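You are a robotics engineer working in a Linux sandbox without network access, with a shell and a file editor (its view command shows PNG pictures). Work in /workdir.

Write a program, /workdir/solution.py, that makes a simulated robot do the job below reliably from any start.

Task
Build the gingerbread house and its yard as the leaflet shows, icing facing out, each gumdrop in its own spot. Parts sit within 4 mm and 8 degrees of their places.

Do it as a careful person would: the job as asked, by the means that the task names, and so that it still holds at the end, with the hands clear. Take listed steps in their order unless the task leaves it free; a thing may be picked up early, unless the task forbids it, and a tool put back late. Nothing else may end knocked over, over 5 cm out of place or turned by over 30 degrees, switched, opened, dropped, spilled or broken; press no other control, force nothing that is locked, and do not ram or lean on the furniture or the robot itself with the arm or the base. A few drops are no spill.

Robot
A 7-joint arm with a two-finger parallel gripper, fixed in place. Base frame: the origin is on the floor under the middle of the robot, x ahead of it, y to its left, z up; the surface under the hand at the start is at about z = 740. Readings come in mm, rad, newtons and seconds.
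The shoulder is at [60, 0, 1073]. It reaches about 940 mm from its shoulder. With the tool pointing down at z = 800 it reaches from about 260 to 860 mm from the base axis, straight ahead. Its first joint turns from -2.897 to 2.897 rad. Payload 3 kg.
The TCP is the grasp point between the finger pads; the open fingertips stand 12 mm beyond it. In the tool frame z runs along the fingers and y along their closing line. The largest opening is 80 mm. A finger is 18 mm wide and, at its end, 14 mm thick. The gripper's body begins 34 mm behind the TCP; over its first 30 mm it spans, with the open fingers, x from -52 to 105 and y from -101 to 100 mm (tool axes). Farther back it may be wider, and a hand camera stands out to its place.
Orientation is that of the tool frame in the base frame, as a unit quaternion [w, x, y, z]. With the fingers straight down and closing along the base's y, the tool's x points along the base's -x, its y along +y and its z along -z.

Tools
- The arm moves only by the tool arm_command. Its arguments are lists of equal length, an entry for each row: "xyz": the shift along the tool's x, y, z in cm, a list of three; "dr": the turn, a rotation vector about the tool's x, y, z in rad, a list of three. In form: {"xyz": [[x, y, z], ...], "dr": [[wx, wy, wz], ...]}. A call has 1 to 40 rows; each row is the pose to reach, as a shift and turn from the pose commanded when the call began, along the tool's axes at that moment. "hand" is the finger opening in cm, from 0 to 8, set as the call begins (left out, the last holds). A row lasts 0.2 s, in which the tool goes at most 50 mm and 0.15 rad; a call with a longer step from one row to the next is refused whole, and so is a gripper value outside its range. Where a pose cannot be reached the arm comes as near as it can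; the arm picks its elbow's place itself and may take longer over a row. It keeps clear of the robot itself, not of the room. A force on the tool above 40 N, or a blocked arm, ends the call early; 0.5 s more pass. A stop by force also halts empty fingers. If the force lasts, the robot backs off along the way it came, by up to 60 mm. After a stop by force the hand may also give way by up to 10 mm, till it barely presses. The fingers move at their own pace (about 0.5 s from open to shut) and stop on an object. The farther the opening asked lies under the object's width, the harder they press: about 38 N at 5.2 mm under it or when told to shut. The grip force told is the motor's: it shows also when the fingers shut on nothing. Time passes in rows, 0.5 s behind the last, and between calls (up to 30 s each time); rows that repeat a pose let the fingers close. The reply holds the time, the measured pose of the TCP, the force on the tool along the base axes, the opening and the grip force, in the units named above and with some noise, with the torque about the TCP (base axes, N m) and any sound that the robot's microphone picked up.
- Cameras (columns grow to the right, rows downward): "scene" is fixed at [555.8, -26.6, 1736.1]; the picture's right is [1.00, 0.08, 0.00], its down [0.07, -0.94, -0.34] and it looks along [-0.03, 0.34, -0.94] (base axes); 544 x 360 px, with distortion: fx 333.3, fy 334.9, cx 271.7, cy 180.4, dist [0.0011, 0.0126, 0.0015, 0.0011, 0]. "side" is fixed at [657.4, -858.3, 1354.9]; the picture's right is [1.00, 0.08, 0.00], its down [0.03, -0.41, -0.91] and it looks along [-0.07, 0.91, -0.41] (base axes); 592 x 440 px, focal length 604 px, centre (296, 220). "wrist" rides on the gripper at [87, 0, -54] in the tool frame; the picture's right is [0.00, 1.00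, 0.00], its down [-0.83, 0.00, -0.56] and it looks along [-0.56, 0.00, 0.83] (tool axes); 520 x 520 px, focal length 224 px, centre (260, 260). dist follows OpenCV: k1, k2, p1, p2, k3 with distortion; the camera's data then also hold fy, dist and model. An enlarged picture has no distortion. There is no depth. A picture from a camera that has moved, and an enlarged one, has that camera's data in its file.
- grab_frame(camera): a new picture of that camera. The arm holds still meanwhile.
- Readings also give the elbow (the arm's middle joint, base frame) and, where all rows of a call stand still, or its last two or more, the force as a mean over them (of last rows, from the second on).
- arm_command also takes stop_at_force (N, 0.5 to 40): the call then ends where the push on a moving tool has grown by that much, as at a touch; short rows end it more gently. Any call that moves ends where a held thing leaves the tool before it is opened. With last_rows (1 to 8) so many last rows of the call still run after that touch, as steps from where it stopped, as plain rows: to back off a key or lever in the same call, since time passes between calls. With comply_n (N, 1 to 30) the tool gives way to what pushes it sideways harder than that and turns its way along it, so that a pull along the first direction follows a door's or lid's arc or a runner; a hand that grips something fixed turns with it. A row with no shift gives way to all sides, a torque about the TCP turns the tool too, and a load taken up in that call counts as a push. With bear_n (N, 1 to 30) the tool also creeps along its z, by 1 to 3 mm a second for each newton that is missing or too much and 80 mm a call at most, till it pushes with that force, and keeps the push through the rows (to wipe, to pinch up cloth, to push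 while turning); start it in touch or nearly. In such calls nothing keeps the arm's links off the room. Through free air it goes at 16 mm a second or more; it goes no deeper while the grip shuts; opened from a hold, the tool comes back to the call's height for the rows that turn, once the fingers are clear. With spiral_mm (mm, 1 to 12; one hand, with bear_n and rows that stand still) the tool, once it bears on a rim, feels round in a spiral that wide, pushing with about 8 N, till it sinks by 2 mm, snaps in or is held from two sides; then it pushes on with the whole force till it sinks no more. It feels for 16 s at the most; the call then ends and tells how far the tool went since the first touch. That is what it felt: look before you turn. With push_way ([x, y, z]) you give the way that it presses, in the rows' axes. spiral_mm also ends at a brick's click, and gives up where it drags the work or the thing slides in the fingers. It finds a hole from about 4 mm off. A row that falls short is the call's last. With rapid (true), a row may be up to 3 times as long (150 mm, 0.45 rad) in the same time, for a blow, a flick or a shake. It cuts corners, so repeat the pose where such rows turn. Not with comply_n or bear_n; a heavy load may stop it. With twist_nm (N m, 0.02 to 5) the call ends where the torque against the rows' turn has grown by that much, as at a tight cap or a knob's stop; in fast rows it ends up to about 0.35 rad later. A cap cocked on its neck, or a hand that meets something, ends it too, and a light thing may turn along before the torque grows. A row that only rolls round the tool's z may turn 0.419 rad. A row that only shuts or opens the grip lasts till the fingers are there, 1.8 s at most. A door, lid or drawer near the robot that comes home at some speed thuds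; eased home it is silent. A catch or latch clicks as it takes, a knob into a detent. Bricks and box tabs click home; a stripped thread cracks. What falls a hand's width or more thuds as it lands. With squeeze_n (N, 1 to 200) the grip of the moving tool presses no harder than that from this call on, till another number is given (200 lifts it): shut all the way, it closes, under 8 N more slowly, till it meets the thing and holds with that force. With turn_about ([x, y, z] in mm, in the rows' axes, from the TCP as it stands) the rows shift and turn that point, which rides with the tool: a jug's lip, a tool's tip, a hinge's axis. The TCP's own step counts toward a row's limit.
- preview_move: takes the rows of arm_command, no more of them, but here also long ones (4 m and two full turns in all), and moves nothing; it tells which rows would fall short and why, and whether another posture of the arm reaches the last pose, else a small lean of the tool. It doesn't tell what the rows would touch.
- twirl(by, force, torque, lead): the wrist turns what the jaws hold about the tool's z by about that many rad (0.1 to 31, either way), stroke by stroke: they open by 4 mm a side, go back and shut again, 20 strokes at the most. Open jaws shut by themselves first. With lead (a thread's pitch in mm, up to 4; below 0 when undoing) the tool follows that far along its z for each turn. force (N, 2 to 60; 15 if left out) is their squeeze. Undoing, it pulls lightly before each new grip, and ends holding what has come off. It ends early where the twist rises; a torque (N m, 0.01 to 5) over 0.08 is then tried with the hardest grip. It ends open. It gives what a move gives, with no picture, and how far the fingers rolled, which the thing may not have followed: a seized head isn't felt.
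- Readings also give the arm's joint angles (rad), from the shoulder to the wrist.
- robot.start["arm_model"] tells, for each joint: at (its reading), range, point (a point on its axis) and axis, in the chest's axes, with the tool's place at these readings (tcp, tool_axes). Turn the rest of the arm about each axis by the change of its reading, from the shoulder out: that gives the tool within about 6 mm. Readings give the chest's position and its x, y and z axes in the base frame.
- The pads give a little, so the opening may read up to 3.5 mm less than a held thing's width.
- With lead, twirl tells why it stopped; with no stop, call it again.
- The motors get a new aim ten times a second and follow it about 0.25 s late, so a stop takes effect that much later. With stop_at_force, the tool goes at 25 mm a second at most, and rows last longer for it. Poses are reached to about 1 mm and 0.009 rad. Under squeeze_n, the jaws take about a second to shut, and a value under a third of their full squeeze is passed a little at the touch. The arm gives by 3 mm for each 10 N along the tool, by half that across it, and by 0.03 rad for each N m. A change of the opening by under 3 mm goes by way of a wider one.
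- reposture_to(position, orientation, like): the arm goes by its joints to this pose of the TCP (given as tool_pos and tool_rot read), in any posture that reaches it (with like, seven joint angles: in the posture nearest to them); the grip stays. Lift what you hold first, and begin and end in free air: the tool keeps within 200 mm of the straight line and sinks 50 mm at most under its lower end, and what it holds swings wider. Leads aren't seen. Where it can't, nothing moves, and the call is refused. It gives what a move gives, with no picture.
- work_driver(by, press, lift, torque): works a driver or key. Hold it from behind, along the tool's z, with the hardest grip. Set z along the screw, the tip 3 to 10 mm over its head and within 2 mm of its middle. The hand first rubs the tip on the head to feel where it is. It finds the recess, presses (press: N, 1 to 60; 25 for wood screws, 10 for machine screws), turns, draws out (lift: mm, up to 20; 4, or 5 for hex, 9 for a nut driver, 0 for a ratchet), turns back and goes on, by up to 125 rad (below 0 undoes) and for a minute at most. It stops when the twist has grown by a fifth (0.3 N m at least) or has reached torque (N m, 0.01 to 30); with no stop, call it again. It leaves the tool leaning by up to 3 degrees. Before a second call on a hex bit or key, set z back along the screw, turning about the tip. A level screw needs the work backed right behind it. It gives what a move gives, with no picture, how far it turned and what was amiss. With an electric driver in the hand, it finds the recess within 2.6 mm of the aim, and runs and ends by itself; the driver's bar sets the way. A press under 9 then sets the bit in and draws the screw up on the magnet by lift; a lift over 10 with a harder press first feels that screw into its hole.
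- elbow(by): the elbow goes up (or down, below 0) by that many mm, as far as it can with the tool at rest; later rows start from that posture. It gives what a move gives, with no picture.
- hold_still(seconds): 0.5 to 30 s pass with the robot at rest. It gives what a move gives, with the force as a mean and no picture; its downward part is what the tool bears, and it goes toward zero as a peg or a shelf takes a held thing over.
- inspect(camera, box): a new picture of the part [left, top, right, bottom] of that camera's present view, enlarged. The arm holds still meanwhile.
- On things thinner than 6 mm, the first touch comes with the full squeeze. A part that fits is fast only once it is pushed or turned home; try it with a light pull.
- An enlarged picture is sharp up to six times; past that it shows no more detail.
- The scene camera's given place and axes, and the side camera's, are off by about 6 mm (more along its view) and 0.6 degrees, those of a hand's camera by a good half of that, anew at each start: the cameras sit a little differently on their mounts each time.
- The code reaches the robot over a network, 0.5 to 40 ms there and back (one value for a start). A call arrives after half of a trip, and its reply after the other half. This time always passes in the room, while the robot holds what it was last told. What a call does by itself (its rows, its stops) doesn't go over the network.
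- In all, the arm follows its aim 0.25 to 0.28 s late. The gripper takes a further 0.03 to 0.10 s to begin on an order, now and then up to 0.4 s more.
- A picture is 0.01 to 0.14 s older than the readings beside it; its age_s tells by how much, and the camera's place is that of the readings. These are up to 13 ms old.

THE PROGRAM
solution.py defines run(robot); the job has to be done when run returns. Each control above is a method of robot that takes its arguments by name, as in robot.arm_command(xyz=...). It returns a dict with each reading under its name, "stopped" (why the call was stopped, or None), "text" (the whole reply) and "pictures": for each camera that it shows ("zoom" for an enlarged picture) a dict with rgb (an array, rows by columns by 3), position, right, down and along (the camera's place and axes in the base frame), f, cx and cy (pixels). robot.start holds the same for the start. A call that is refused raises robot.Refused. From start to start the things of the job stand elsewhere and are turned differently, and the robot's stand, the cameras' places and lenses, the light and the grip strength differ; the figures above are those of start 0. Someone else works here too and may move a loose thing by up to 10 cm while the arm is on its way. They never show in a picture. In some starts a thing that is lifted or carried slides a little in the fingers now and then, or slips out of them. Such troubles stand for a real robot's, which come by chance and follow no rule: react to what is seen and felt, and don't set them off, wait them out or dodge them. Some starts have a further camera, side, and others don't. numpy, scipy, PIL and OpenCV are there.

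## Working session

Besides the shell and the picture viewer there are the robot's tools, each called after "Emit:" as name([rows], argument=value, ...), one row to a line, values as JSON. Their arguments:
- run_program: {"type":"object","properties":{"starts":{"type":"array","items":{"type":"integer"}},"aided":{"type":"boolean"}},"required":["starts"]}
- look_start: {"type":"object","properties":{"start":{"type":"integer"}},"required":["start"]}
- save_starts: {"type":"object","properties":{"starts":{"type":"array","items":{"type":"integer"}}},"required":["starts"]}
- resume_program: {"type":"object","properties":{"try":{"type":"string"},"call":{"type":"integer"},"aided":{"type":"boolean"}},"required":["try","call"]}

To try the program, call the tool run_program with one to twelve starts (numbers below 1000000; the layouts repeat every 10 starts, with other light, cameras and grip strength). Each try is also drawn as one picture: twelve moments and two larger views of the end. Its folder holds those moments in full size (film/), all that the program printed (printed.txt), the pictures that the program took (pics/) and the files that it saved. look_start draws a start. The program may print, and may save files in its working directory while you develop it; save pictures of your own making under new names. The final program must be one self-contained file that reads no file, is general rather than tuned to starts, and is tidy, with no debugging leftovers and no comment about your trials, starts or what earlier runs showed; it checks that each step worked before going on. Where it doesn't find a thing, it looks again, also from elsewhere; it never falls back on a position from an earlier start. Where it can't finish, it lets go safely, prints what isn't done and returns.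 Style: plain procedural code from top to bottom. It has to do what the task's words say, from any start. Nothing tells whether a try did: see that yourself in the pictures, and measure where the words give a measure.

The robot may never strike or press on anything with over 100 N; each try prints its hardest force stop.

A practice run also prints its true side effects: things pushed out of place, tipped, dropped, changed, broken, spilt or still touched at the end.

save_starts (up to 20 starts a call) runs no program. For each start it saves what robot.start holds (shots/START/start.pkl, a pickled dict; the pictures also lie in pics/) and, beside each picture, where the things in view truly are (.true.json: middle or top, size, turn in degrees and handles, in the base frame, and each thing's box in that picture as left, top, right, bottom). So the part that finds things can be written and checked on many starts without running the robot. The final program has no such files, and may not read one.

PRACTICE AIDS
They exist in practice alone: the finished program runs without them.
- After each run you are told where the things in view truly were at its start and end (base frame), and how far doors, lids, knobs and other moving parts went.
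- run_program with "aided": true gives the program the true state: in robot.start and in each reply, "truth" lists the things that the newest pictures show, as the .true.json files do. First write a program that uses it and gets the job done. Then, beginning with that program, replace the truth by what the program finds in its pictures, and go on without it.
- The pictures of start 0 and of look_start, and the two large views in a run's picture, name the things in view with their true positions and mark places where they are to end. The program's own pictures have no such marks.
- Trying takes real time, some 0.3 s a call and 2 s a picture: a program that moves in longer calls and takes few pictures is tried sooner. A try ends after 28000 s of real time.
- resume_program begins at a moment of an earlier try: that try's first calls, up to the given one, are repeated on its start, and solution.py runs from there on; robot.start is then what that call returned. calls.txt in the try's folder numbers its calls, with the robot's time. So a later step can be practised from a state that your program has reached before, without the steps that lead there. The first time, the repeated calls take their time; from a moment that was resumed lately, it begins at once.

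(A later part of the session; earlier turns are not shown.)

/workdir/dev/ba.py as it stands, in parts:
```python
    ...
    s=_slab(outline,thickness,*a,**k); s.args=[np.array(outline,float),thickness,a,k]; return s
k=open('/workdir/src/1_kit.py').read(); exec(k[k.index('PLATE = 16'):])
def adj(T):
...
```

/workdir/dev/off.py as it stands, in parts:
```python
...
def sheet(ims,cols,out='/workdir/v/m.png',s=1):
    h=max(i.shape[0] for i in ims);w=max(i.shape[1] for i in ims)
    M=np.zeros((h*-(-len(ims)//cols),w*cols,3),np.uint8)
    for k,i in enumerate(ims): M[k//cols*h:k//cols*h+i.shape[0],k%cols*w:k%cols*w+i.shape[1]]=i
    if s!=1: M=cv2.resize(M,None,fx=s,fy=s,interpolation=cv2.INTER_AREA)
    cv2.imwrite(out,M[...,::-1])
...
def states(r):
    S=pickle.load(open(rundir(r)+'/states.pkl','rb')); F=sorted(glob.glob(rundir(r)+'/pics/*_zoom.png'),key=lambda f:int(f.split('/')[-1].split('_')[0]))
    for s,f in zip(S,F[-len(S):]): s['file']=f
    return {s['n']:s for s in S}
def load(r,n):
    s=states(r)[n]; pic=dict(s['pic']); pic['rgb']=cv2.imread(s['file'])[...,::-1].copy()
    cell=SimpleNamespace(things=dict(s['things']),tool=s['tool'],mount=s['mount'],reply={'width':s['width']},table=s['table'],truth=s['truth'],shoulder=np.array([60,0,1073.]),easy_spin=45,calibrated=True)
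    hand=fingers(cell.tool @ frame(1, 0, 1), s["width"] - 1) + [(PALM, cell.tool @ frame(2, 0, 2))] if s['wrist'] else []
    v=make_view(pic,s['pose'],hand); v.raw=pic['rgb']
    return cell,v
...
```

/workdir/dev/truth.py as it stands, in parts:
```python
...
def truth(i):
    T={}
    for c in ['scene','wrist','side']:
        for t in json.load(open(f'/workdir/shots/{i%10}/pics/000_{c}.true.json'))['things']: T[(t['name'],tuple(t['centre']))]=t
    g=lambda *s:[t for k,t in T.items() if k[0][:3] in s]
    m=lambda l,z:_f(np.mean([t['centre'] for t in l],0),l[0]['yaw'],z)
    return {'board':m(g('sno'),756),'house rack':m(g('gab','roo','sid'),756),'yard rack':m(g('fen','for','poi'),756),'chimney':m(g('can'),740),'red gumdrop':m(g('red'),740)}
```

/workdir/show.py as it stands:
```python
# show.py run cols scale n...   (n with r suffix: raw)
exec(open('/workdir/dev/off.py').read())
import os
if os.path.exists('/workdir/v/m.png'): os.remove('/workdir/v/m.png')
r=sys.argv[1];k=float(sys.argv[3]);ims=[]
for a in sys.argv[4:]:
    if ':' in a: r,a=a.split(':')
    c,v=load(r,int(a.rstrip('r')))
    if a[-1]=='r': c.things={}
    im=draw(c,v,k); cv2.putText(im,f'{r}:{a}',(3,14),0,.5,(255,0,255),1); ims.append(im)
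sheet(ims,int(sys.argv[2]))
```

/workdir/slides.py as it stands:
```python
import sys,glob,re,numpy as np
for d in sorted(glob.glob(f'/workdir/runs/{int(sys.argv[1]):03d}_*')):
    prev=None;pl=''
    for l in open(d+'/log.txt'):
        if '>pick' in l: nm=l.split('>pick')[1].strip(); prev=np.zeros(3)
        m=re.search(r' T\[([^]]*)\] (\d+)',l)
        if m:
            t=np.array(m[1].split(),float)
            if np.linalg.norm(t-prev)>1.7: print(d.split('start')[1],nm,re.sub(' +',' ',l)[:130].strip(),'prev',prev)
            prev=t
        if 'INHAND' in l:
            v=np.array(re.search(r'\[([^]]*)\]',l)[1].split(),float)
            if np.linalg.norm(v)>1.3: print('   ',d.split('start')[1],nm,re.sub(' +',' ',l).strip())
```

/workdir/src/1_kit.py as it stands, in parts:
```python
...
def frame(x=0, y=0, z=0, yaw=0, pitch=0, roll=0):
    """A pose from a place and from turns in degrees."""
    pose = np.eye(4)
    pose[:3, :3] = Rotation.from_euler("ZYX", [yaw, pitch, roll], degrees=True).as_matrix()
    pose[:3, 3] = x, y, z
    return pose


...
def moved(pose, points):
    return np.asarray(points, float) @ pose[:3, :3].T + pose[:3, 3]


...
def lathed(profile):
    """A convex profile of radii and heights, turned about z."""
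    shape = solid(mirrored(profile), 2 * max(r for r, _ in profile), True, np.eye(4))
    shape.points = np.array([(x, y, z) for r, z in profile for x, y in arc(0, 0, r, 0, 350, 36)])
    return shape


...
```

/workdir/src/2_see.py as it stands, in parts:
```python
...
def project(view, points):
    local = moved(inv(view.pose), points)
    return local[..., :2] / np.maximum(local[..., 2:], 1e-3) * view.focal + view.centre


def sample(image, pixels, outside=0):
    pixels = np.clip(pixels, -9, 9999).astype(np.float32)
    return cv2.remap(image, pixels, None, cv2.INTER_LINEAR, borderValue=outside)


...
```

```bash
cd /workdir && python3 - <<'EOF'
import re
s=open('src/1_kit.py').read()
s=re.sub(r'"gumdrop": lathed\(.*\n','"gumdrop": lathed([(8.8, 0), (9.7, 1), (9.3, 7), (8.8, 13), (7.6, 16.8), (5.1, 19.7), (2.5, 20.7), (0.3, 21)]),\n',s)
open('src/1_kit.py','w').write(s)
EOF
python3 dev/prof.py gumdrop 13.0 13.1 13.2 13.3 13.4 | awk '{printf "%s | ", $0} END {print ""}'; python3 dev/prof.py stick 13.0 13.1 13.2 13.3 | awk '{printf "%s | ", $0} END {print ""}'; cat runs/013_start0/printed.txt
```

```text
-60.0 -0.19 h 4.21 0 | -55.0 -0.16 h 4.89 11 | -50.0 -0.13 h 5.52 8 | -45.0 -0.11 h 6.12 10 | -40.0 -0.09 h 6.7 13 | -35.0 -0.1 h 7.27 61 | -30.0 -0.1 h 7.8 37 | -25.0 -0.09 h 8.27 48 | -20.0 -0.09 h 8.68 55 | -15.0 -0.04 h 9.07 81 | -10.0 -0.03 h 9.35 62 | -5.0 -0.02 h 9.56 53 | 0.0 0.02 h 9.72 53 | 5.0 0.14 h 10.04 252 | 10.0 0.05 h 10.97 81 | 15.0 0.07 h 11.94 126 | 20.0 0.15 h 13.04 96 | 25.0 0.18 h 14.17 52 | 30.0 0.2 h 15.18 53 | 35.0 0.19 h 16.05 48 | 40.0 0.17 h 16.79 86 | 45.0 0.16 h 17.7 26 | 50.0 0.18 h 18.55 19 | 55.0 0.2 h 19.26 9 | 60.0 0.18 h 19.79 10 | 0.06675307872665395 | ('13.0', 'purple gumdrop', 'hand') [ 0.1  -0.59  0.15] | ('13.0', 'purple gumdrop',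 'board') [ 0.36 -0.44 -0.05] | ('13.0', 'green gumdrop', 'hand') [ 0.09 -0.48 -0.03] | ('13.0', 'green gumdrop', 'board') [-0.52  0.1  -0.21] | ('13.0', 'yellow gumdrop', 'hand') [-0.27 -0.15  0.45] | ('13.0', 'red gumdrop', 'hand') [ 0.77 -0.28 -0.02] | ('13.0', 'yellow gumdrop', 'board') [ 0.2  -0.08  0.02] | ('13.0', 'red gumdrop', 'board') [ 0.16 -0.87 -0.03] | ('13.1', 'purple gumdrop', 'hand') [-0.35 -0.17  0.32] | ('13.2', 'purple gumdrop', 'hand') [ 0.8  -0.72  0.24] | 
-60.0 -0.44 h 10.12 2 | -55.0 -0.44 h 9.94 2 | -50.0 -0.43 h 9.67 2 | -45.0 -0.44 h 9.32 0 | -40.0 -0.44 h 9.05 2 | -35.0 -0.42 h 8.72 0 | -30.0 -0.38 h 8.35 0 | -25.0 -0.33 h 7.92 0 | -20.0 -0.26 h 7.45 2 | -15.0 -0.18 h 6.92 2 | -10.0 -0.1 h 6.36 0 | -5.0 -0.02 h 5.73 0 | 0.0 0.01 h 5.01 320 | 5.0 -0.19 h 9.04 14 | 10.0 -0.44 h 12.95 7 | 15.0 -0.67 h 16.79 10 | 20.0 -0.7 h 20.69 14 | 25.0 -0.58 h 24.57 15 | 30.0 -0.37 h 28.36 1 | 35.0 -0.15 h 31.94 4 | 40.0 0.04 h 35.24 3 | 45.0 0.06 h 38.1 3 | 50.0 0.04 h 40.79 3 | 55.0 0.01 h 43.15 3 | 60.0 -0.03 h 45.18 1 | 0.11243356858815193 | ('13.0', 'right stick', 'yard rack') [ 0.19 -0.1  -0.37] | ('13.0', 'left stick', 'yard rack') [-0.43  0.27  0.01] | ('13.0', 'left stick', 'hand') [-0.49 -1.07 -0.25] | ('13.0', 'right stick', 'hand') [ 0.02 -1.51 -0.11] | ('13.0', 'left stick', 'board') [-0.06 -0.42  0.01] | ('13.0', 'right stick', 'board') [ 0.69  0.01 -0.  ] | ('13.1', 'right stick', 'yard rack') [-0.4   0.56 -0.  ] | ('13.2', 'right stick', 'yard rack') [0.52 1.1  0.33] | ('13.3', 'left stick', 'yard rack') [-0.09 -0.62 -0.  ] | ('13.3', 'right stick', 'yard rack') [-0.14  0.25  0.  ] | 
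real 666 cpu 52
```

View /workdir/runs/013_start0/film.png

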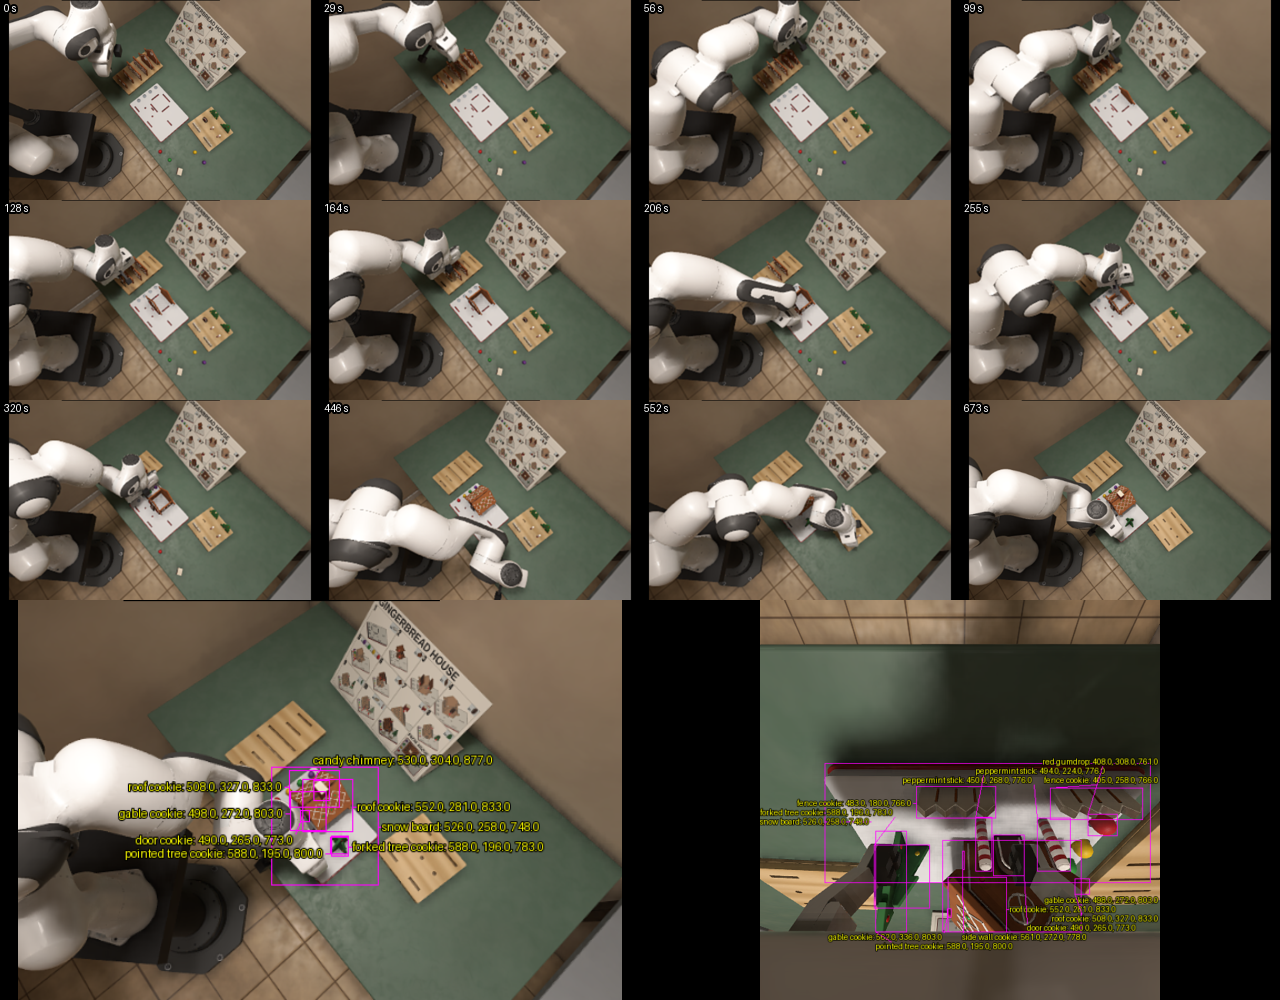

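```bash
cd /workdir && for i in 0 1 2 3 4; do grep -E "fit leaflet|fit house rack|fit yard rack" runs/013_start$i/log.txt | head -5 | awk '{printf "%s:%s ", $1,$3}'; echo; done; cat dev/truth.py; python3 -c "
import json,glob
print(open(glob.glob('shots/0/pics/*scene*.true.json')[0]).read()[:1500])"
```

```text
20:house 20:house 22:yard 22:yard 24:leaflet 
20:house 20:house 22:yard 22:yard 24:leaflet 
20:house 20:house 22:yard 22:yard 24:leaflet 
20:house 20:house 22:yard 22:yard 24:leaflet 
20:house 20:house 22:yard 22:yard 24:leaflet 
import json,numpy as np
from scipy.spatial.transform import Rotation as _R
def _f(p,yaw,z):
    T=np.eye(4);T[:3,:3]=_R.from_euler('z',yaw,degrees=True).as_matrix();T[:3,3]=[p[0],p[1],z];return T
def truth(i):
    T={}
    for c in ['scene','wrist','side']:
        for t in json.load(open(f'/workdir/shots/{i%10}/pics/000_{c}.true.json'))['things']: T[(t['name'],tuple(t['centre']))]=t
    g=lambda *s:[t for k,t in T.items() if k[0][:3] in s]
    m=lambda l,z:_f(np.mean([t['centre'] for t in l],0),l[0]['yaw'],z)
    return {'board':m(g('sno'),756),'house rack':m(g('gab','roo','sid'),756),'yard rack':m(g('fen','for','poi'),756),'chimney':m(g('can'),740),'red gumdrop':m(g('red'),740)}
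{"time_s": 0.0, "things": [{"name": "snow board", "centre": [526.0, 258.0, 748.0], "size": [276.0, 206.0, 16.0], "yaw": -45.0, "tilt": 0, "foot_top_z": [740.0, 756.0], "box": [217, 150, 324, 256]}, {"name": "side wall cookie", "centre": [306.0, 403.0, 778.0], "size": [82.0, 7.0, 64.0], "yaw": -42.0, "tilt": 0, "foot_top_z": [746.0, 810.0], "box": [193, 134, 214, 160]}, {"name": "gable cookie", "centre": [429.0, 540.0, 803.0], "size": [137.0, 7.0, 113.0], "yaw": -42.0, "tilt": 0, "foot_top_z": [746.0, 860.0], "box": [232, 94, 262, 126]}, {"name": "roof cookie", "centre": [367.0, 471.0, 786.0], "size": [118.0, 7.0, 81.0], "yaw": -42.0, "tilt": 0, "foot_top_z": [746.0, 827.0], "box": [211, 110, 240, 146]}, {"name": "fence cookie", "centre": [731.0, 181.0, 766.0], "size": [60.0, 7.0, 40.0], "yaw": -50.0, "tilt": 0, "foot_top_z": [746.0, 786.0], "box": [330, 220, 346, 238]}, {"name": "peppermint stick", "centre": [809.0, 181.0, 776.0], "size": [10.0, 10.0, 60.0], "yaw": -50.0, "tilt": 0, "foot_top_z": [746.0, 806.0], "box": [362, 227, 370, 234]}, {"name": "side wall cookie", "centre": [337.0, 437.0, 778.0], "size": [82.0, 7.0, 64.0], "yaw": -42.0, "tilt": 0, "foot_top_z": [746.0, 810.0], "box": [204, 125, 225, 151]}, {"name": "gable cookie", "centre": [460.0, 574.0, 803.0], "size": [137.0, 7.0, 113.0], "yaw": -42.0, "tilt": 0, "foot_top_z": [746.0, 860.0], "box": [243, 86, 273, 117]}, {"name": "roof cookie", "centre": [398.0, 506.0, 786.0], "size": [118.0, 7.0, 81.0], "yaw": -42.0
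```

```bash
cd /workdir && cat > /tmp/a.py <<'EOF'
exec(open('/workdir/dev/off.py').read())
ims=[]
for i in range(5):
    r=f'13.{i}'; c,v=load(r,24); S=states(r); T=S[max(S)]['things']['leaflet'][1]
    X,Y=np.meshgrid(np.arange(-215,215,.8),np.arange(305,-5,-.8)); P=moved(T@frame(roll=60),np.stack([X,Y,0*X],-1))
    im=sample(v.raw,project(v,P)); ims.append((255*(im/im.max())**.8).astype(np.uint8))
sheet(ims,3)
EOF
python3 /tmp/a.py
```

```text
(no output)
```

View /workdir/v/m.png

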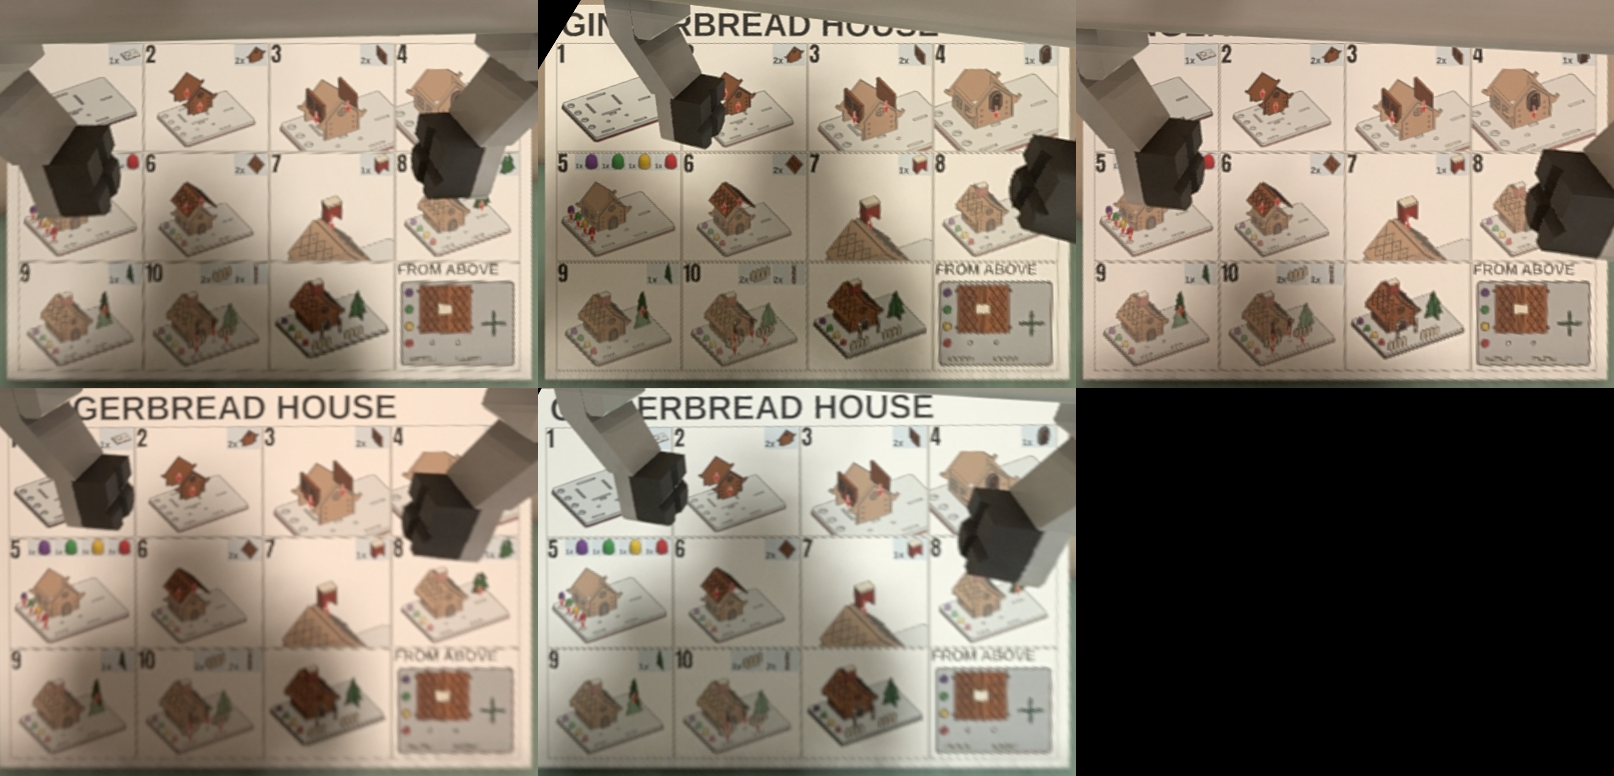

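```bash
cd /workdir && python3 slides.py 13 | cut -c1-190 | head -50; for i in 0 1 2 3 4; do echo $i; grep -E ">pick|<choose" runs/013_start$i/log.txt | sed -E 's/ +/ /g; s/<choose_grip//; s/>pick//' | paste - - | cut -c1-110; done
```

```text
    0 purple gumdrop 143 INHAND [ 2.04 -0.09 -1.21 -0. -3.11 0. ] best share 0.92
    0 green gumdrop 168 INHAND [ 2.51 -0.02 -1.18 0.1 -5.08 0.04] best share 0.91
    0 yellow gumdrop 190 INHAND [ 1.62 -0.07 -1.83 -0. -4.11 0. ] best share 0.86
    0 red gumdrop 216 INHAND [ 1.64 -0.11 -1.14 0.01 -0.95 0.01] best share 0.92
0 red gumdrop 217 . 7 [407.6, 307.1, 780.4] F [0.4, -0.9, 0.6] w 16.7 {'stop_at_force': 5} T[-1.1 0. -1.9] 1 prev [ 1.  -0.3 -0.4]
    0 pointed tree 308 INHAND [-0.8 -0.18 0.51 -0.5 1.17 -0.01] best share 0.91
    0 left fence 370 INHAND [-0.08 -0.13 -0.09 -0.05 -2.37 -0.12] best share 0.73
    0 right fence 392 INHAND [ 0.65 -0.16 -0.39 0.01 -2.21 -0.02] best share 0.8
    1 purple gumdrop 161 INHAND [ 2.03 0.27 -1.71 -0.03 -6.41 0. ] best share 0.85
    2 purple gumdrop 167 INHAND [ 1.93 0.24 -0.95 -0.06 -1.86 -0.03] best share 0.93
3 door 171 . 40 [552.5, 123.7, 1030.1] F [-0.7, -1.2, 0.2] w 29.2 T[-0.2 2.4 -6.8] 20 prev [ 0.3  0.6 -0.6]
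3 door 172 . 21 [493.0, 144.9, 867.5] F [-0.4, -1.3, 5.6] w 29.2 T[0.7 8.5 4.3] 79 prev [-0.2  2.4 -6.8]
0
 34  back gable	 35  cost 0.3 grip [ 0. 0. 88. 0. 0. 180.] turn 0
 54  front gable	 55  cost 0.0 grip [ 0. 0. 88. 0. 0. 180.] turn 0
 72  left wall	 73  cost 0.4 grip [ 0. 0. 46. 0. 0. 180.] turn 0
 92  right wall	 93  cost 1.5 grip [ 0. 0. 46. 180. 0. 180.] turn 0
 116  door	 117  cost 3.6 grip [ 0. -10. 22. -90. 40. -180.] turn 0
 133  purple gumdrop	 134  cost 6.2 grip [ 0. 0. 19. -90. -10. 180.] turn 60
 158  green gumdrop	 159  cost 3.5 grip [ 0. 0. 19. -90. -10. 180.] turn 90
 180  yellow gumdrop	 181  cost 3.9 grip [ 0. 0. 19. 180. 10. 180.] turn 0
 205  red gumdrop	 206  cost 1.0 grip [ 0. 0. 19. -30. 0. 180.] turn 90
 226  left roof	 227  cost 0.1 grip [ 0. 0. 80.5 0. 0. 180. ] turn 0
 242  right roof	 243  cost 1.2 grip [ 0. 0. 80.5 180. 0. 180. ] turn 0
 261  chimney	 262  cost 0.0 grip [ 0. 0. 32. 180. 0. 180.] turn 180
 276  forked tree	 277  cost 6.5 grip [ 0. 0. 56. 0. -30. 180.] turn 180
 298  pointed tree	 299  cost 16.8 grip [ 0. 0. 80. 180. 40. 180.] turn 180
 319  left stick	 320  cost 1.8 grip [ 0. 0. 42. -120. 30. -180.] turn 30
 341  right stick	 342  cost 1.8 grip [ 0. 0. 42. -90. 30. 180.] turn 0
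 360  left fence	 361  cost 0.2 grip [ 0. 0. 19. -90. 0. 180.] turn 0
 382  right fence	 383  cost 0.2 grip [ 0. 0. 19. -90. 10. 180.] turn 0
1
 34  back gable	 35  cost 0.1 grip [ 0. 0. 88. 0. 0. 180.] turn 0
 54  front gable	 55  cost 1.8 grip [ 0. 0. 88. 180. 0. 180.] turn 0
 77  left wall	 78  cost 0.4 grip [ 0. 0. 46. 0. 0. 180.] turn 0
 101  right wall	 102  cost 0.5 grip [ 0. 0. 46. 0. 0. 180.] turn 0
 130  door	 131  cost 5.1 grip [ 0. -10. 22. -90. 40. -180.] turn 0
 151  purple gumdrop	 152  cost 7.1 grip [ 0. 0. 19. -120. 10. 180.] turn 300
2
 34  back gable	 35  cost 0.8 grip [ 0. 0. 88. 180. 0. 180.] turn 0
 54  front gable	 55  cost 0.1 grip [ 0. 0. 88. 0. 0. 180.] turn 0
 75  left wall	 76  cost 0.5 grip [ 0. 0. 46. 0. 0. 180.] turn 0
 109  right wall	 110  cost 0.3 grip [ 0. 0. 46. 0. 0. 180.] turn 0
 135  door	 136  cost 3.9 grip [ 0. -10. 22. -90. 40. -180.] turn 0
 156  purple gumdrop	 157  cost 18.8 grip [ 0. 0. 19. -30. -10. 180.] turn 0
 181  green gumdrop	
3
 34  back gable	 35  cost 0.3 grip [ 0. 0. 88. 0. 0. 180.] turn 0
 60  front gable	 61  cost 0.1 grip [ 0. 0. 88. 0. 0. 180.] turn 0
 82  left wall	 83  cost 2.5 grip [ 0. 0. 46. 0. 0. 180.] turn 0
 106  right wall	 107  cost 0.7 grip [ 0. 0. 46. 180. 0. 180.] turn 0
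 162  door	 163  cost 13.8 grip [ 0. -10. 22. 90. -20. 180.] turn 0
4
 34  back gable	 35  cost 0.1 grip [ 0. 0. 88. 0. 0. 180.] turn 0
 54  front gable	 55  cost 2.0 grip [ 0. 0. 88. 180. 0. 180.] turn 0
 74  left wall	 75  cost 5.0 grip [ 0. 0. 46. 0. 0. 180.] turn 0
```

```bash
cd /workdir && for r in 10 11 12; do echo R$r; python3 slides.py $r | cut -c1-170 | head -14; done; python3 lg.py 13.3 162 175 all; cat runs/013_start3/calls.txt | sed -n 168,174p | cut -c1-200
```

```text
R10
R11
R12
162 fit board 5 [0.44 -0.38 -0.03] share 0.63 -> [535.8 147. 756.5 -42.2 0. 0. ]
162 fit wall 1 [1.31 0.02 -1.05 -0.05 -1.09 0.12] share 0.83 -> [570.9 164.2 755.4 47.9 -1.1 -0. ]
162 >pick door
163 <choose_grip cost 13.8 grip [0. -10. 22. 90. -20. 180.] turn 0
164 . 37 [699.7 29.7 837.5] F [0.5 -0.3 0.5] w 44.7 {h4.4}
164 <travel True [0.588 0.654 -0.586 1.953 1.112 0.628 1.557] [0.04 -0.04 1.06 0.3 0. -0. ]
165 fit yard rack 8 [0.01 -0.01 -0.16] share 0.69 -> [742.3 1.7 756.5 -44.3 0. 0. ]
166 . 3 [699.8 29.3 814.7] F [-0.1 0.0 -0.4] w 44.7
167 . 11 [698.2 29.0 778.1] F [0.6 -0.5 0.1] w 44.7 {s5}
168 . 2 [699.9 29.2 778.7] F [-0.6 0.6 0.9] w 44.7 {s5}
168 <settle True [0.13 0.47 -0.19 0.25 -0.04 -0.17] n=0
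169 . 3 [699.9 28.9 779.0] F [-0.8 -0.2 1.1] w 29.3 {h0.0} 
170 . 9 [699.5 28.6 839.4] F [-0.1 0.2 -0.3] w 29.3 T[0.3 0.6 -0.6] 1
170 >place door 
171 . 40 [552.5 123.7 1030.1] F [-0.7 -1.2 0.2] w 29.2 T[-0.2 2.4 -6.8] 20
172 . 21 [493.0 144.9 867.5] F [-0.4 -1.3 5.6] w 29.2 T[0.7 8.5 4.3] 79
172 <travel True [2.243 -0.271 -2.077 2.714 -0.354 0.021 -3.503] [-0.32 -0.29 1.16 -0.17 0.26 0.18]
173 fit door 1 [-0.06 -0.07 -0.06 0.07 -0. -0. ] share 0.37 -> [492.9 144.9 867.5 47.6 -20.2 180. ]
174 fit board 5 [-0.64 -0.37 0.01] share 0.41 -> [535.1 147.2 756.5 -42.2 0. 0. ]
168 248.4 s arm_command
169 249.7 s arm_command
170 252.1 s arm_command
171 260.6 s arm_command
172 265.6 s arm_command
173 265.6 s inspect
174 266.2 s inspectTraceback (most recent call last):
  File "/workdir/slides.py", line 4, in <module>
    for l in open(d+'/log.txt'):
             ~~~~^^^^^^^^^^^^^^
FileNotFoundError: [Errno 2] No such file or directory: '/workdir/runs/010_start0/log.txt'
Traceback (most recent call last):
  File "/workdir/slides.py", line 4, in <module>
    for l in open(d+'/log.txt'):
             ~~~~^^^^^^^^^^^^^^
FileNotFoundError: [Errno 2] No such file or directory: '/workdir/runs/012_start0/log.txt'
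```

```bash
cd /workdir && python3 show.py 13.3 3 1 165r 173r 13.0:125r 13.0:133r 13.0:119r 13.0:307r
```

```text
(no output)
```

View /workdir/v/m.png

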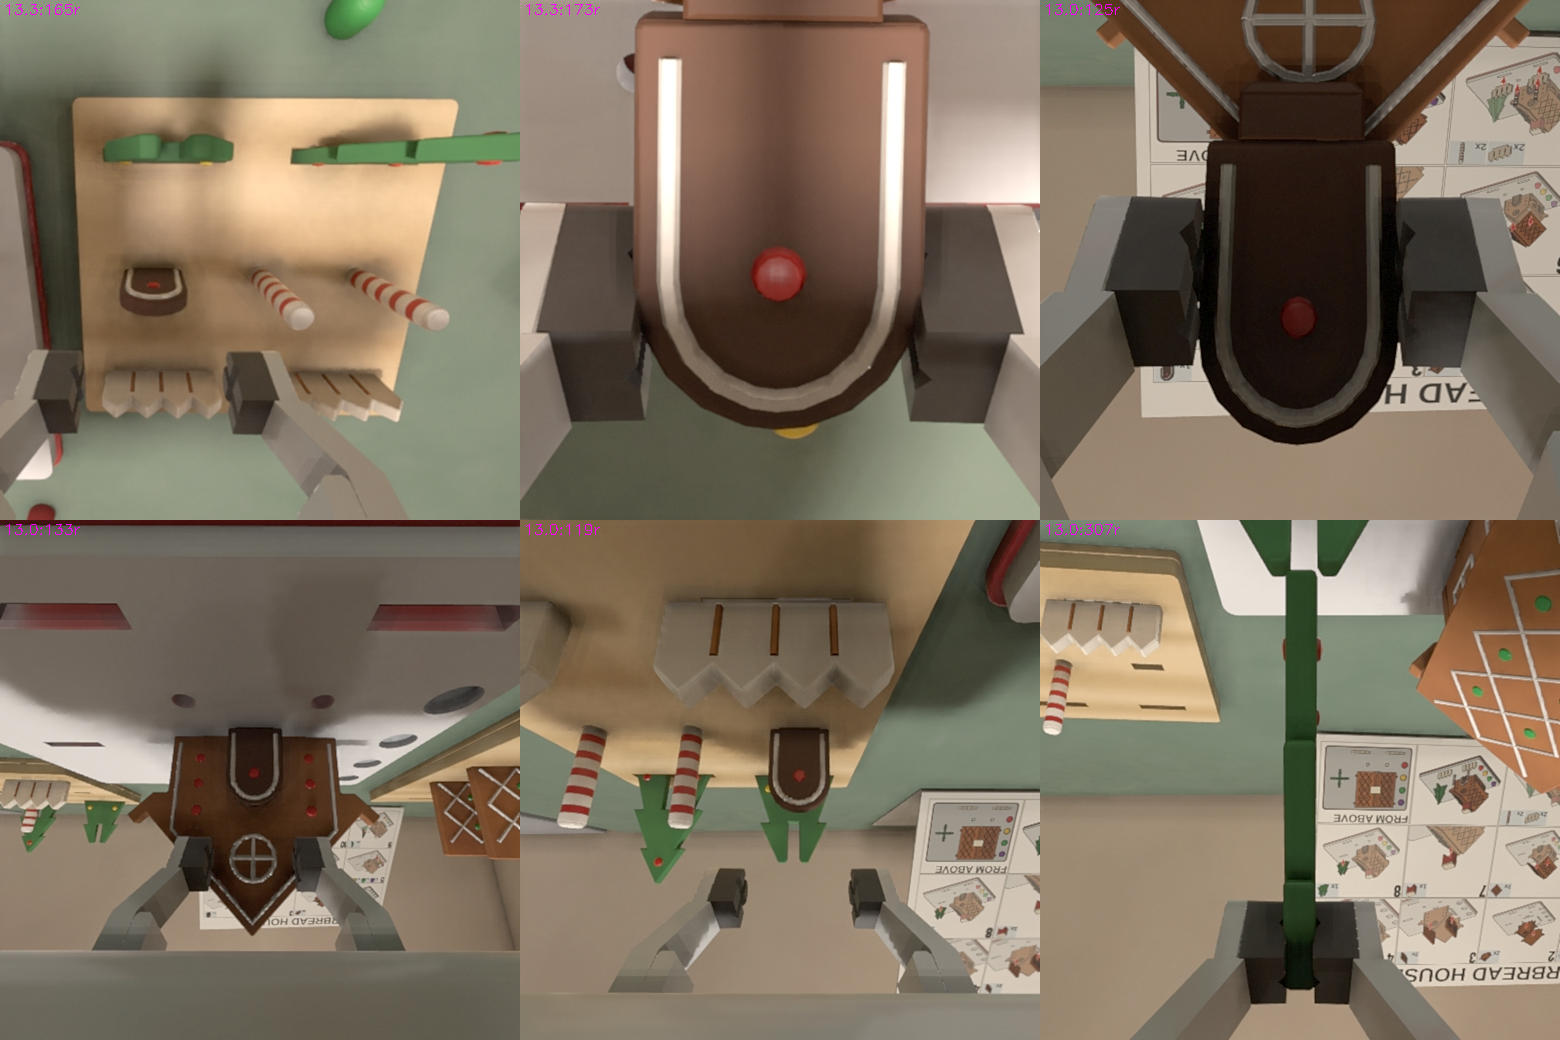

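```bash
cd /workdir && for i in 0 2 3; do echo S$i; grep -E "<travel" runs/013_start$i/log.txt | sed -E 's/ +/ /g' | python3 -c "
import sys,re
o=[]
for l in sys.stdin:
    q=re.search(r'\[([^]]*)\]',l)[1].replace(',',' ').split(); o.append(f'{l.split()[0]}:{float(q[1]):.1f}/{float(q[2]):.1f}')
print(' '.join(o))"; done; grep SHORT runs/013_start2/log.txt | cut -c1-220 | head -4;  python3 -c "
import pickle;s=pickle.load(open('shots/0/start.pkl','rb'));print(s['arm_model'])
exec(open('dev/truth.py').read())
for i in range(10):
    s=pickle.load(open(f'shots/{i}/start.pkl','rb'));t=truth(i)
    print(i,s['chest position'],s['tool_pos'],{k[:5]:(round(np.hypot(v[0,3]-60,v[1,3])),round(np.degrees(np.arctan2(v[1,3],v[0,3]-60)))) for k,v in t.items()})
"
```

```text
S0
2:-0.2/-0.5 19:-0.1/0.4 21:0.5/0.0 23:0.6/0.2 25:0.3/-0.1 27:-0.2/-0.1 29:0.2/-0.1 31:-0.3/-0.0 33:-0.0/-0.1 36:0.7/0.4 43:0.4/-0.1 56:0.5/0.4 63:0.2/0.3 74:0.2/0.5 80:0.3/0.3 94:0.3/0.4 101:0.3/0.1 118:0.9/0.5 124:0.2/-0.1 135:0.8/-0.1 141:0.6/0.1 160:0.4/-0.2 166:0.5/0.1 182:0.7/-0.2 188:0.4/-0.1 208:0.3/-0.4 214:0.3/-0.2 228:0.4/-0.1 234:0.5/-0.3 244:0.3/-0.2 250:0.3/-0.5 263:0.6/-0.5 269:0.2/-0.3 278:1.1/-0.5 285:0.6/-0.6 300:1.3/-0.9 306:0.2/-0.3 321:0.8/-0.4 328:0.3/-0.3 343:0.9/-0.0 349:0.3/-0.0 362:0.8/-0.2 368:0.2/-0.1 384:0.8/-0.2 390:0.3/-0.0
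S2
2:-0.0/-0.1 19:0.1/0.4 21:0.6/-0.0 23:0.6/0.1 25:0.6/-0.1 27:0.6/-0.1 29:-0.6/0.1 31:-0.0/-0.0 33:-0.0/-0.1 36:0.8/0.2 42:0.6/0.3 56:0.7/0.5 62:0.5/0.3 77:0.3/0.5 85:0.6/0.2 111:0.4/0.5 117:0.4/0.4 137:0.9/0.6 144:0.5/-0.5 158:1.2/-0.2 165:1.1/-0.4
S3
2:-0.3/-0.1 19:-0.7/0.9 21:0.4/0.9 23:0.5/1.1 25:0.4/1.0 27:0.7/0.8 29:-0.8/0.7 31:-0.5/0.8 33:0.7/0.8 36:0.8/1.2 43:0.5/0.8 62:0.6/1.2 69:0.7/1.4 84:0.4/1.8 91:-0.3/2.1 108:0.0/2.4 115:0.8/1.3 164:0.7/-0.6 172:-0.3/-2.1
 182     SHORT row 12, 13 (row 12: the arm is stretched; short by 56.0 mm and 0.052 rad; another posture of the arm reaches the last pose)
 183     SHORT row 15, 16, 17 (row 15: the arm is stretched; short by 21.0 mm and 0.017 rad; another posture of the arm reaches the last pose)
 184     SHORT row 9, 10 (row 9: the arm is stretched; short by 53.0 mm and 0.017 rad; another posture of the arm reaches the last pose)
 185     SHORT row 9, 10 (row 9: the arm is stretched; short by 58.0 mm and 0.035 rad; another posture of the arm reaches the last pose)
{'at': [1.16012, -0.318, -0.20577, 2.37173, -0.07226, 1.08315, 0.99815], 'range': [[-2.86234, 2.86234], [-1.72788, 1.72788], [-2.86234, 2.86234], [0.10472, 3.03687], [-2.86234, 2.86234], [-0.57596, 3.12414], [-3.64774, 2.07694]], 'point': [[60.0, 0.0, 0.0], [60.0, 0.0, 0.0], [20.6, -90.6, 300.2], [66.6, -27.0, 325.4], [276.2, 287.3, 218.0], [276.2, 287.3, 218.0], [323.9, 361.3, 111.0]], 'axis': [[0.0, 0.0, 1.0], [-0.9169, 0.3992, 0.0], [-0.1248, -0.2867, 0.9499], [-0.8201, 0.5687, 0.0639], [0.4784, 0.7425, -0.4689], [-0.8406, 0.5416, 0.0001], [-0.0003, -0.0003, -1.0]], 'slides': [False, False, False, False, False, False, False], 'tcp': [323.8, 361.2, 11.0], 'tool_axes': [[-1.0, -0.0002, 0.0003], [-0.0002, 1.0, -0.0003], [-0.0003, -0.0003, -1.0]]}
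0 [-0.0, 0.1, 1073.1] [323.7, 361.2, 1084.0] {'board': (533, 29), 'house': (586, 57), 'yard ': (768, 14), 'chimn': (592, -4), 'red g': (492, 5)}
1 [0.1, 0.2, 1072.9] [-7.0, 463.1, 1026.5] {'board': (493, 66), 'house': (544, 95), 'yard ': (691, 50), 'chimn': (769, 59), 'red g': (783, 38)}
2 [0.0, 0.0, 1073.1] [395.5, 358.3, 981.8] {'board': (590, 26), 'house': (626, 51), 'yard ': (786, 9), 'chimn': (599, -5), 'red g': (588, 3)}
3 [-0.1, 0.2, 1073.0] [517.2, 214.2, 990.9] {'board': (497, 17), 'house': (466, 52), 'yard ': (682, 0), 'chimn': (815, -9), 'red g': (464, -5)}
4 [0.1, -0.0, 1072.9] [432.0, 103.2, 1088.4] {'board': (508, 29), 'house': (444, 62), 'yard ': (564, 0), 'chimn': (467, -13), 'red g': (767, -16)}
5 [-0.1, -0.2, 1072.9] [376.3, 301.0, 998.1] {'board': (515, 30), 'house': (525, 58), 'yard ': (675, 8), 'chimn': (554, -12), 'red g': (317, 41)}
6 [0.1, 0.2, 1073.0] [379.1, 211.4, 1066.6] {'board': (477, 26), 'house': (536, 53), 'yard ': (630, -1), 'chimn': (421, 2), 'red g': (828, 0)}
7 [0.0, -0.0, 1073.0] [228.0, 397.8, 1035.5] {'board': (591, 72), 'house': (523, 98), 'yard ': (740, 50), 'chimn': (474, 56), 'red g': (666, 40)}
8 [-0.1, 0.0, 1073.0] [437.0, 326.9, 1061.4] {'board': (645, 63), 'house': (454, 81), 'yard ': (686, 39), 'chimn': (774, 30), 'red g': (763, 49)}
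9 [0.1, -0.1, 1073.0] [402.5, 209.5, 981.3] {'board': (525, 27), 'house': (570, 55), 'yard ': (775, 8), 'chimn': (590, -6), 'red g': (550, 1)}
```

```bash
cd /workdir && python3 lg.py 13.4 80 135 | cut -c1-150; python3 lg.py 13.3 150 162 | cut -c1-150
```

```text
80 . 2 [181.3 313.7 802.3] F [-1.2 0.7 -0.3] w 21.5 {s5}
80 <settle True [-0.19 0.09 0.2 0.26 0.01 0.17] n=0
81 . 3 [181.5 313.4 802.2] F [0.2 0.0 0.1] w 6.5 {h0.0} 
82 . 9 [181.7 314.8 863.2] F [-0.1 -0.6 -0.2] w 6.5 T[-0.2 0.2 -0.4] 0
82 >place left wall 
83 . 19 [437.8 197.3 891.3] F [0.5 -0.9 0.3] w 6.5 T[0.2 -0.3 -0.5] 0
84 fit wall 1 [-0.25 -0.05 -0.26 0.15 0.01 -0.08] share 0.87 
85 fit board 3 [0.18 0.64 0.02] share 0.77 
85 INHAND [-0.25 -0.05 -0.26 0.15 0.01 -0.08] best share 0.89
88 <settle True [-0.57 -0.04 0.44 0.25 -0.25 -0.04] n=3
89 . 11 [438.3 199.4 841.9] F [0.2 0.3 0.1] w 6.5 {s5} T[-0.2 0.4 -0.4] 0
90 . 4 [436.8 200.2 842.1] F [-0.5 -0.7 0.2] w 6.5 {s10} T[0.1 -0. -0.6] 1
91 . 8 [437.1 198.8 816.9] F [0.6 0.1 -1.0] w 6.5 {s5} T[-0.1 0.1 -0.4] 0
96 <settle True [0.66 0.03 0.34 0.01 -0.09 0.35] n=5
97 . 4 [437.9 198.1 810.5] F [-0.7 0.3 0.5] w 6.5 {s4} STOP 4 T[0.2 -0.1 0. ] 0 
98 . 2 [438.2 197.6 815.5] F [0.3 0.9 -0.7] w 6.5 T[-0.3 0.2 0. ] 0
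99 <settle True [-0.06 -0.03 0.54 0.01 -0.09 0.35] n=1
100 . 4 [437.7 200.4 810.5] F [-0.1 -0.7 0.9] w 6.5 {s4} STOP 4 T[0.6 -0.3 0. ] 0 
101 . 2 [437.4 200.6 814.0] F [0.1 0.0 -0.3] w 6.5 T[0. -0.8 -0.5] 0
109 <settle True [0.18 -0.27 -0.26 0.01 -0.09 0.35] n=8
110 . 5 [437.6 200.1 810.0] F [-0.3 0.7 -0.4] w 6.5 {s4} STOP 5 T[-0.4 -0.4 -0.5] 0 
111 . 2 [436.9 201.0 814.0] F [0.2 0.7 0.3] w 6.5 T[0.2 -0. -0.5] 0
114 <settle True [0.45 -0.31 -0.16 0.01 -0.09 0.35] n=3
115 . 5 [437.5 198.4 810.0] F [0.4 0.0 0.3] w 6.5 {s4} STOP 4 T[-0.1 -0.6 -0.5] 0 
116 . 2 [437.7 198.0 815.5] F [0.1 0.1 -1.2] w 6.5 T[-0.5 -0.4 0. ] 0
118 <settle True [0.45 0.18 0.64 0.01 -0.09 0.35] n=2
119 . 4 [438.1 198.8 810.3] F [-0.6 0.1 0.5] w 6.5 {s4} STOP 3 T[-0.1 0.1 0.2] 0 
120 . 2 [438.4 199.1 814.6] F [-0.5 0.4 -0.3] w 6.5 T[-0.2 -0.3 -0.1] 0
121 <settle True [0.11 -0.04 -0.36 0.01 -0.09 0.35] n=1
122 . 5 [436.7 199.9 810.0] F [1.1 -0.3 -0.2] w 6.5 {s4} STOP 4 T[-0.6 -0.3 -0.5] 0 
123 . 2 [435.3 199.1 814.5] F [0.3 0.4 0.4] w 6.5 T[-0.1 -0.3 0. ] 0
150 . 2 [570.3 163.3 814.6] F [0.1 -0.7 -0.6] w 6.7 {s5} T[-0. 0. -0.3] 0
151 . 2 [569.1 163.5 814.2] F [-0.3 0.3 0.3] w 6.7 {s5} T[-0. -0.2 0.1] 0
152 . 2 [569.7 162.8 814.2] F [-0.3 0.0 0.2] w 6.7 {s5} T[-0.7 0. 0.1] 0
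153 . 2 [569.1 163.6 814.1] F [0.0 0.4 -0.3] w 6.7 {s5} T[-0.1 -0.3 0.2] 0
154 . 2 [569.9 162.5 814.1] F [-0.4 0.6 0.3] w 6.7 {s5} T[-0.6 0.4 0.2] 0
155 . 2 [569.9 162.6 814.1] F [0.3 -0.9 0.5] w 6.7 {s5} T[0.1 1. 0.2] 0
156 . 2 [569.2 163.7 814.0] F [0.9 -0.2 -0.2] w 6.7 {s5} T[-0.3 -0.3 0.3] 0
157 . 2 [569.1 163.4 814.9] F [0.3 1.0 0.6] w 6.7 {s5} T[0. -0.2 -0.6] 0
157 <settle True [0.17 0.36 -0.51 -0.07 -0.22 0.01] n=0
158 . 5 [569.5 163.8 810.2] F [0.0 0.7 -0.2] w 6.7 {s4} STOP 5 T[-0.5 -0.1 0.1] 0 
159 . 8 [570.0 163.2 802.6] F [-0.1 0.3 0.4] w 6.7 {s6} STOP 8 T[0.3 -0.1 -0.3] 0 
160 . 3 [570.0 163.2 802.6] F [0.0 0.6 0.0] w 15.6 {h1.5} T[0.3 -0.1 -0.3] 0 
161 . 7 [570.4 163.7 852.9] F [-0.1 -0.6 0.9] w 15.6
162 fit board 5 [0.44 -0.38 -0.03] share 0.63 
162 fit wall 1 [1.31 0.02 -1.05 -0.05 -1.09 0.12] share 0.83 
162 >pick door
```

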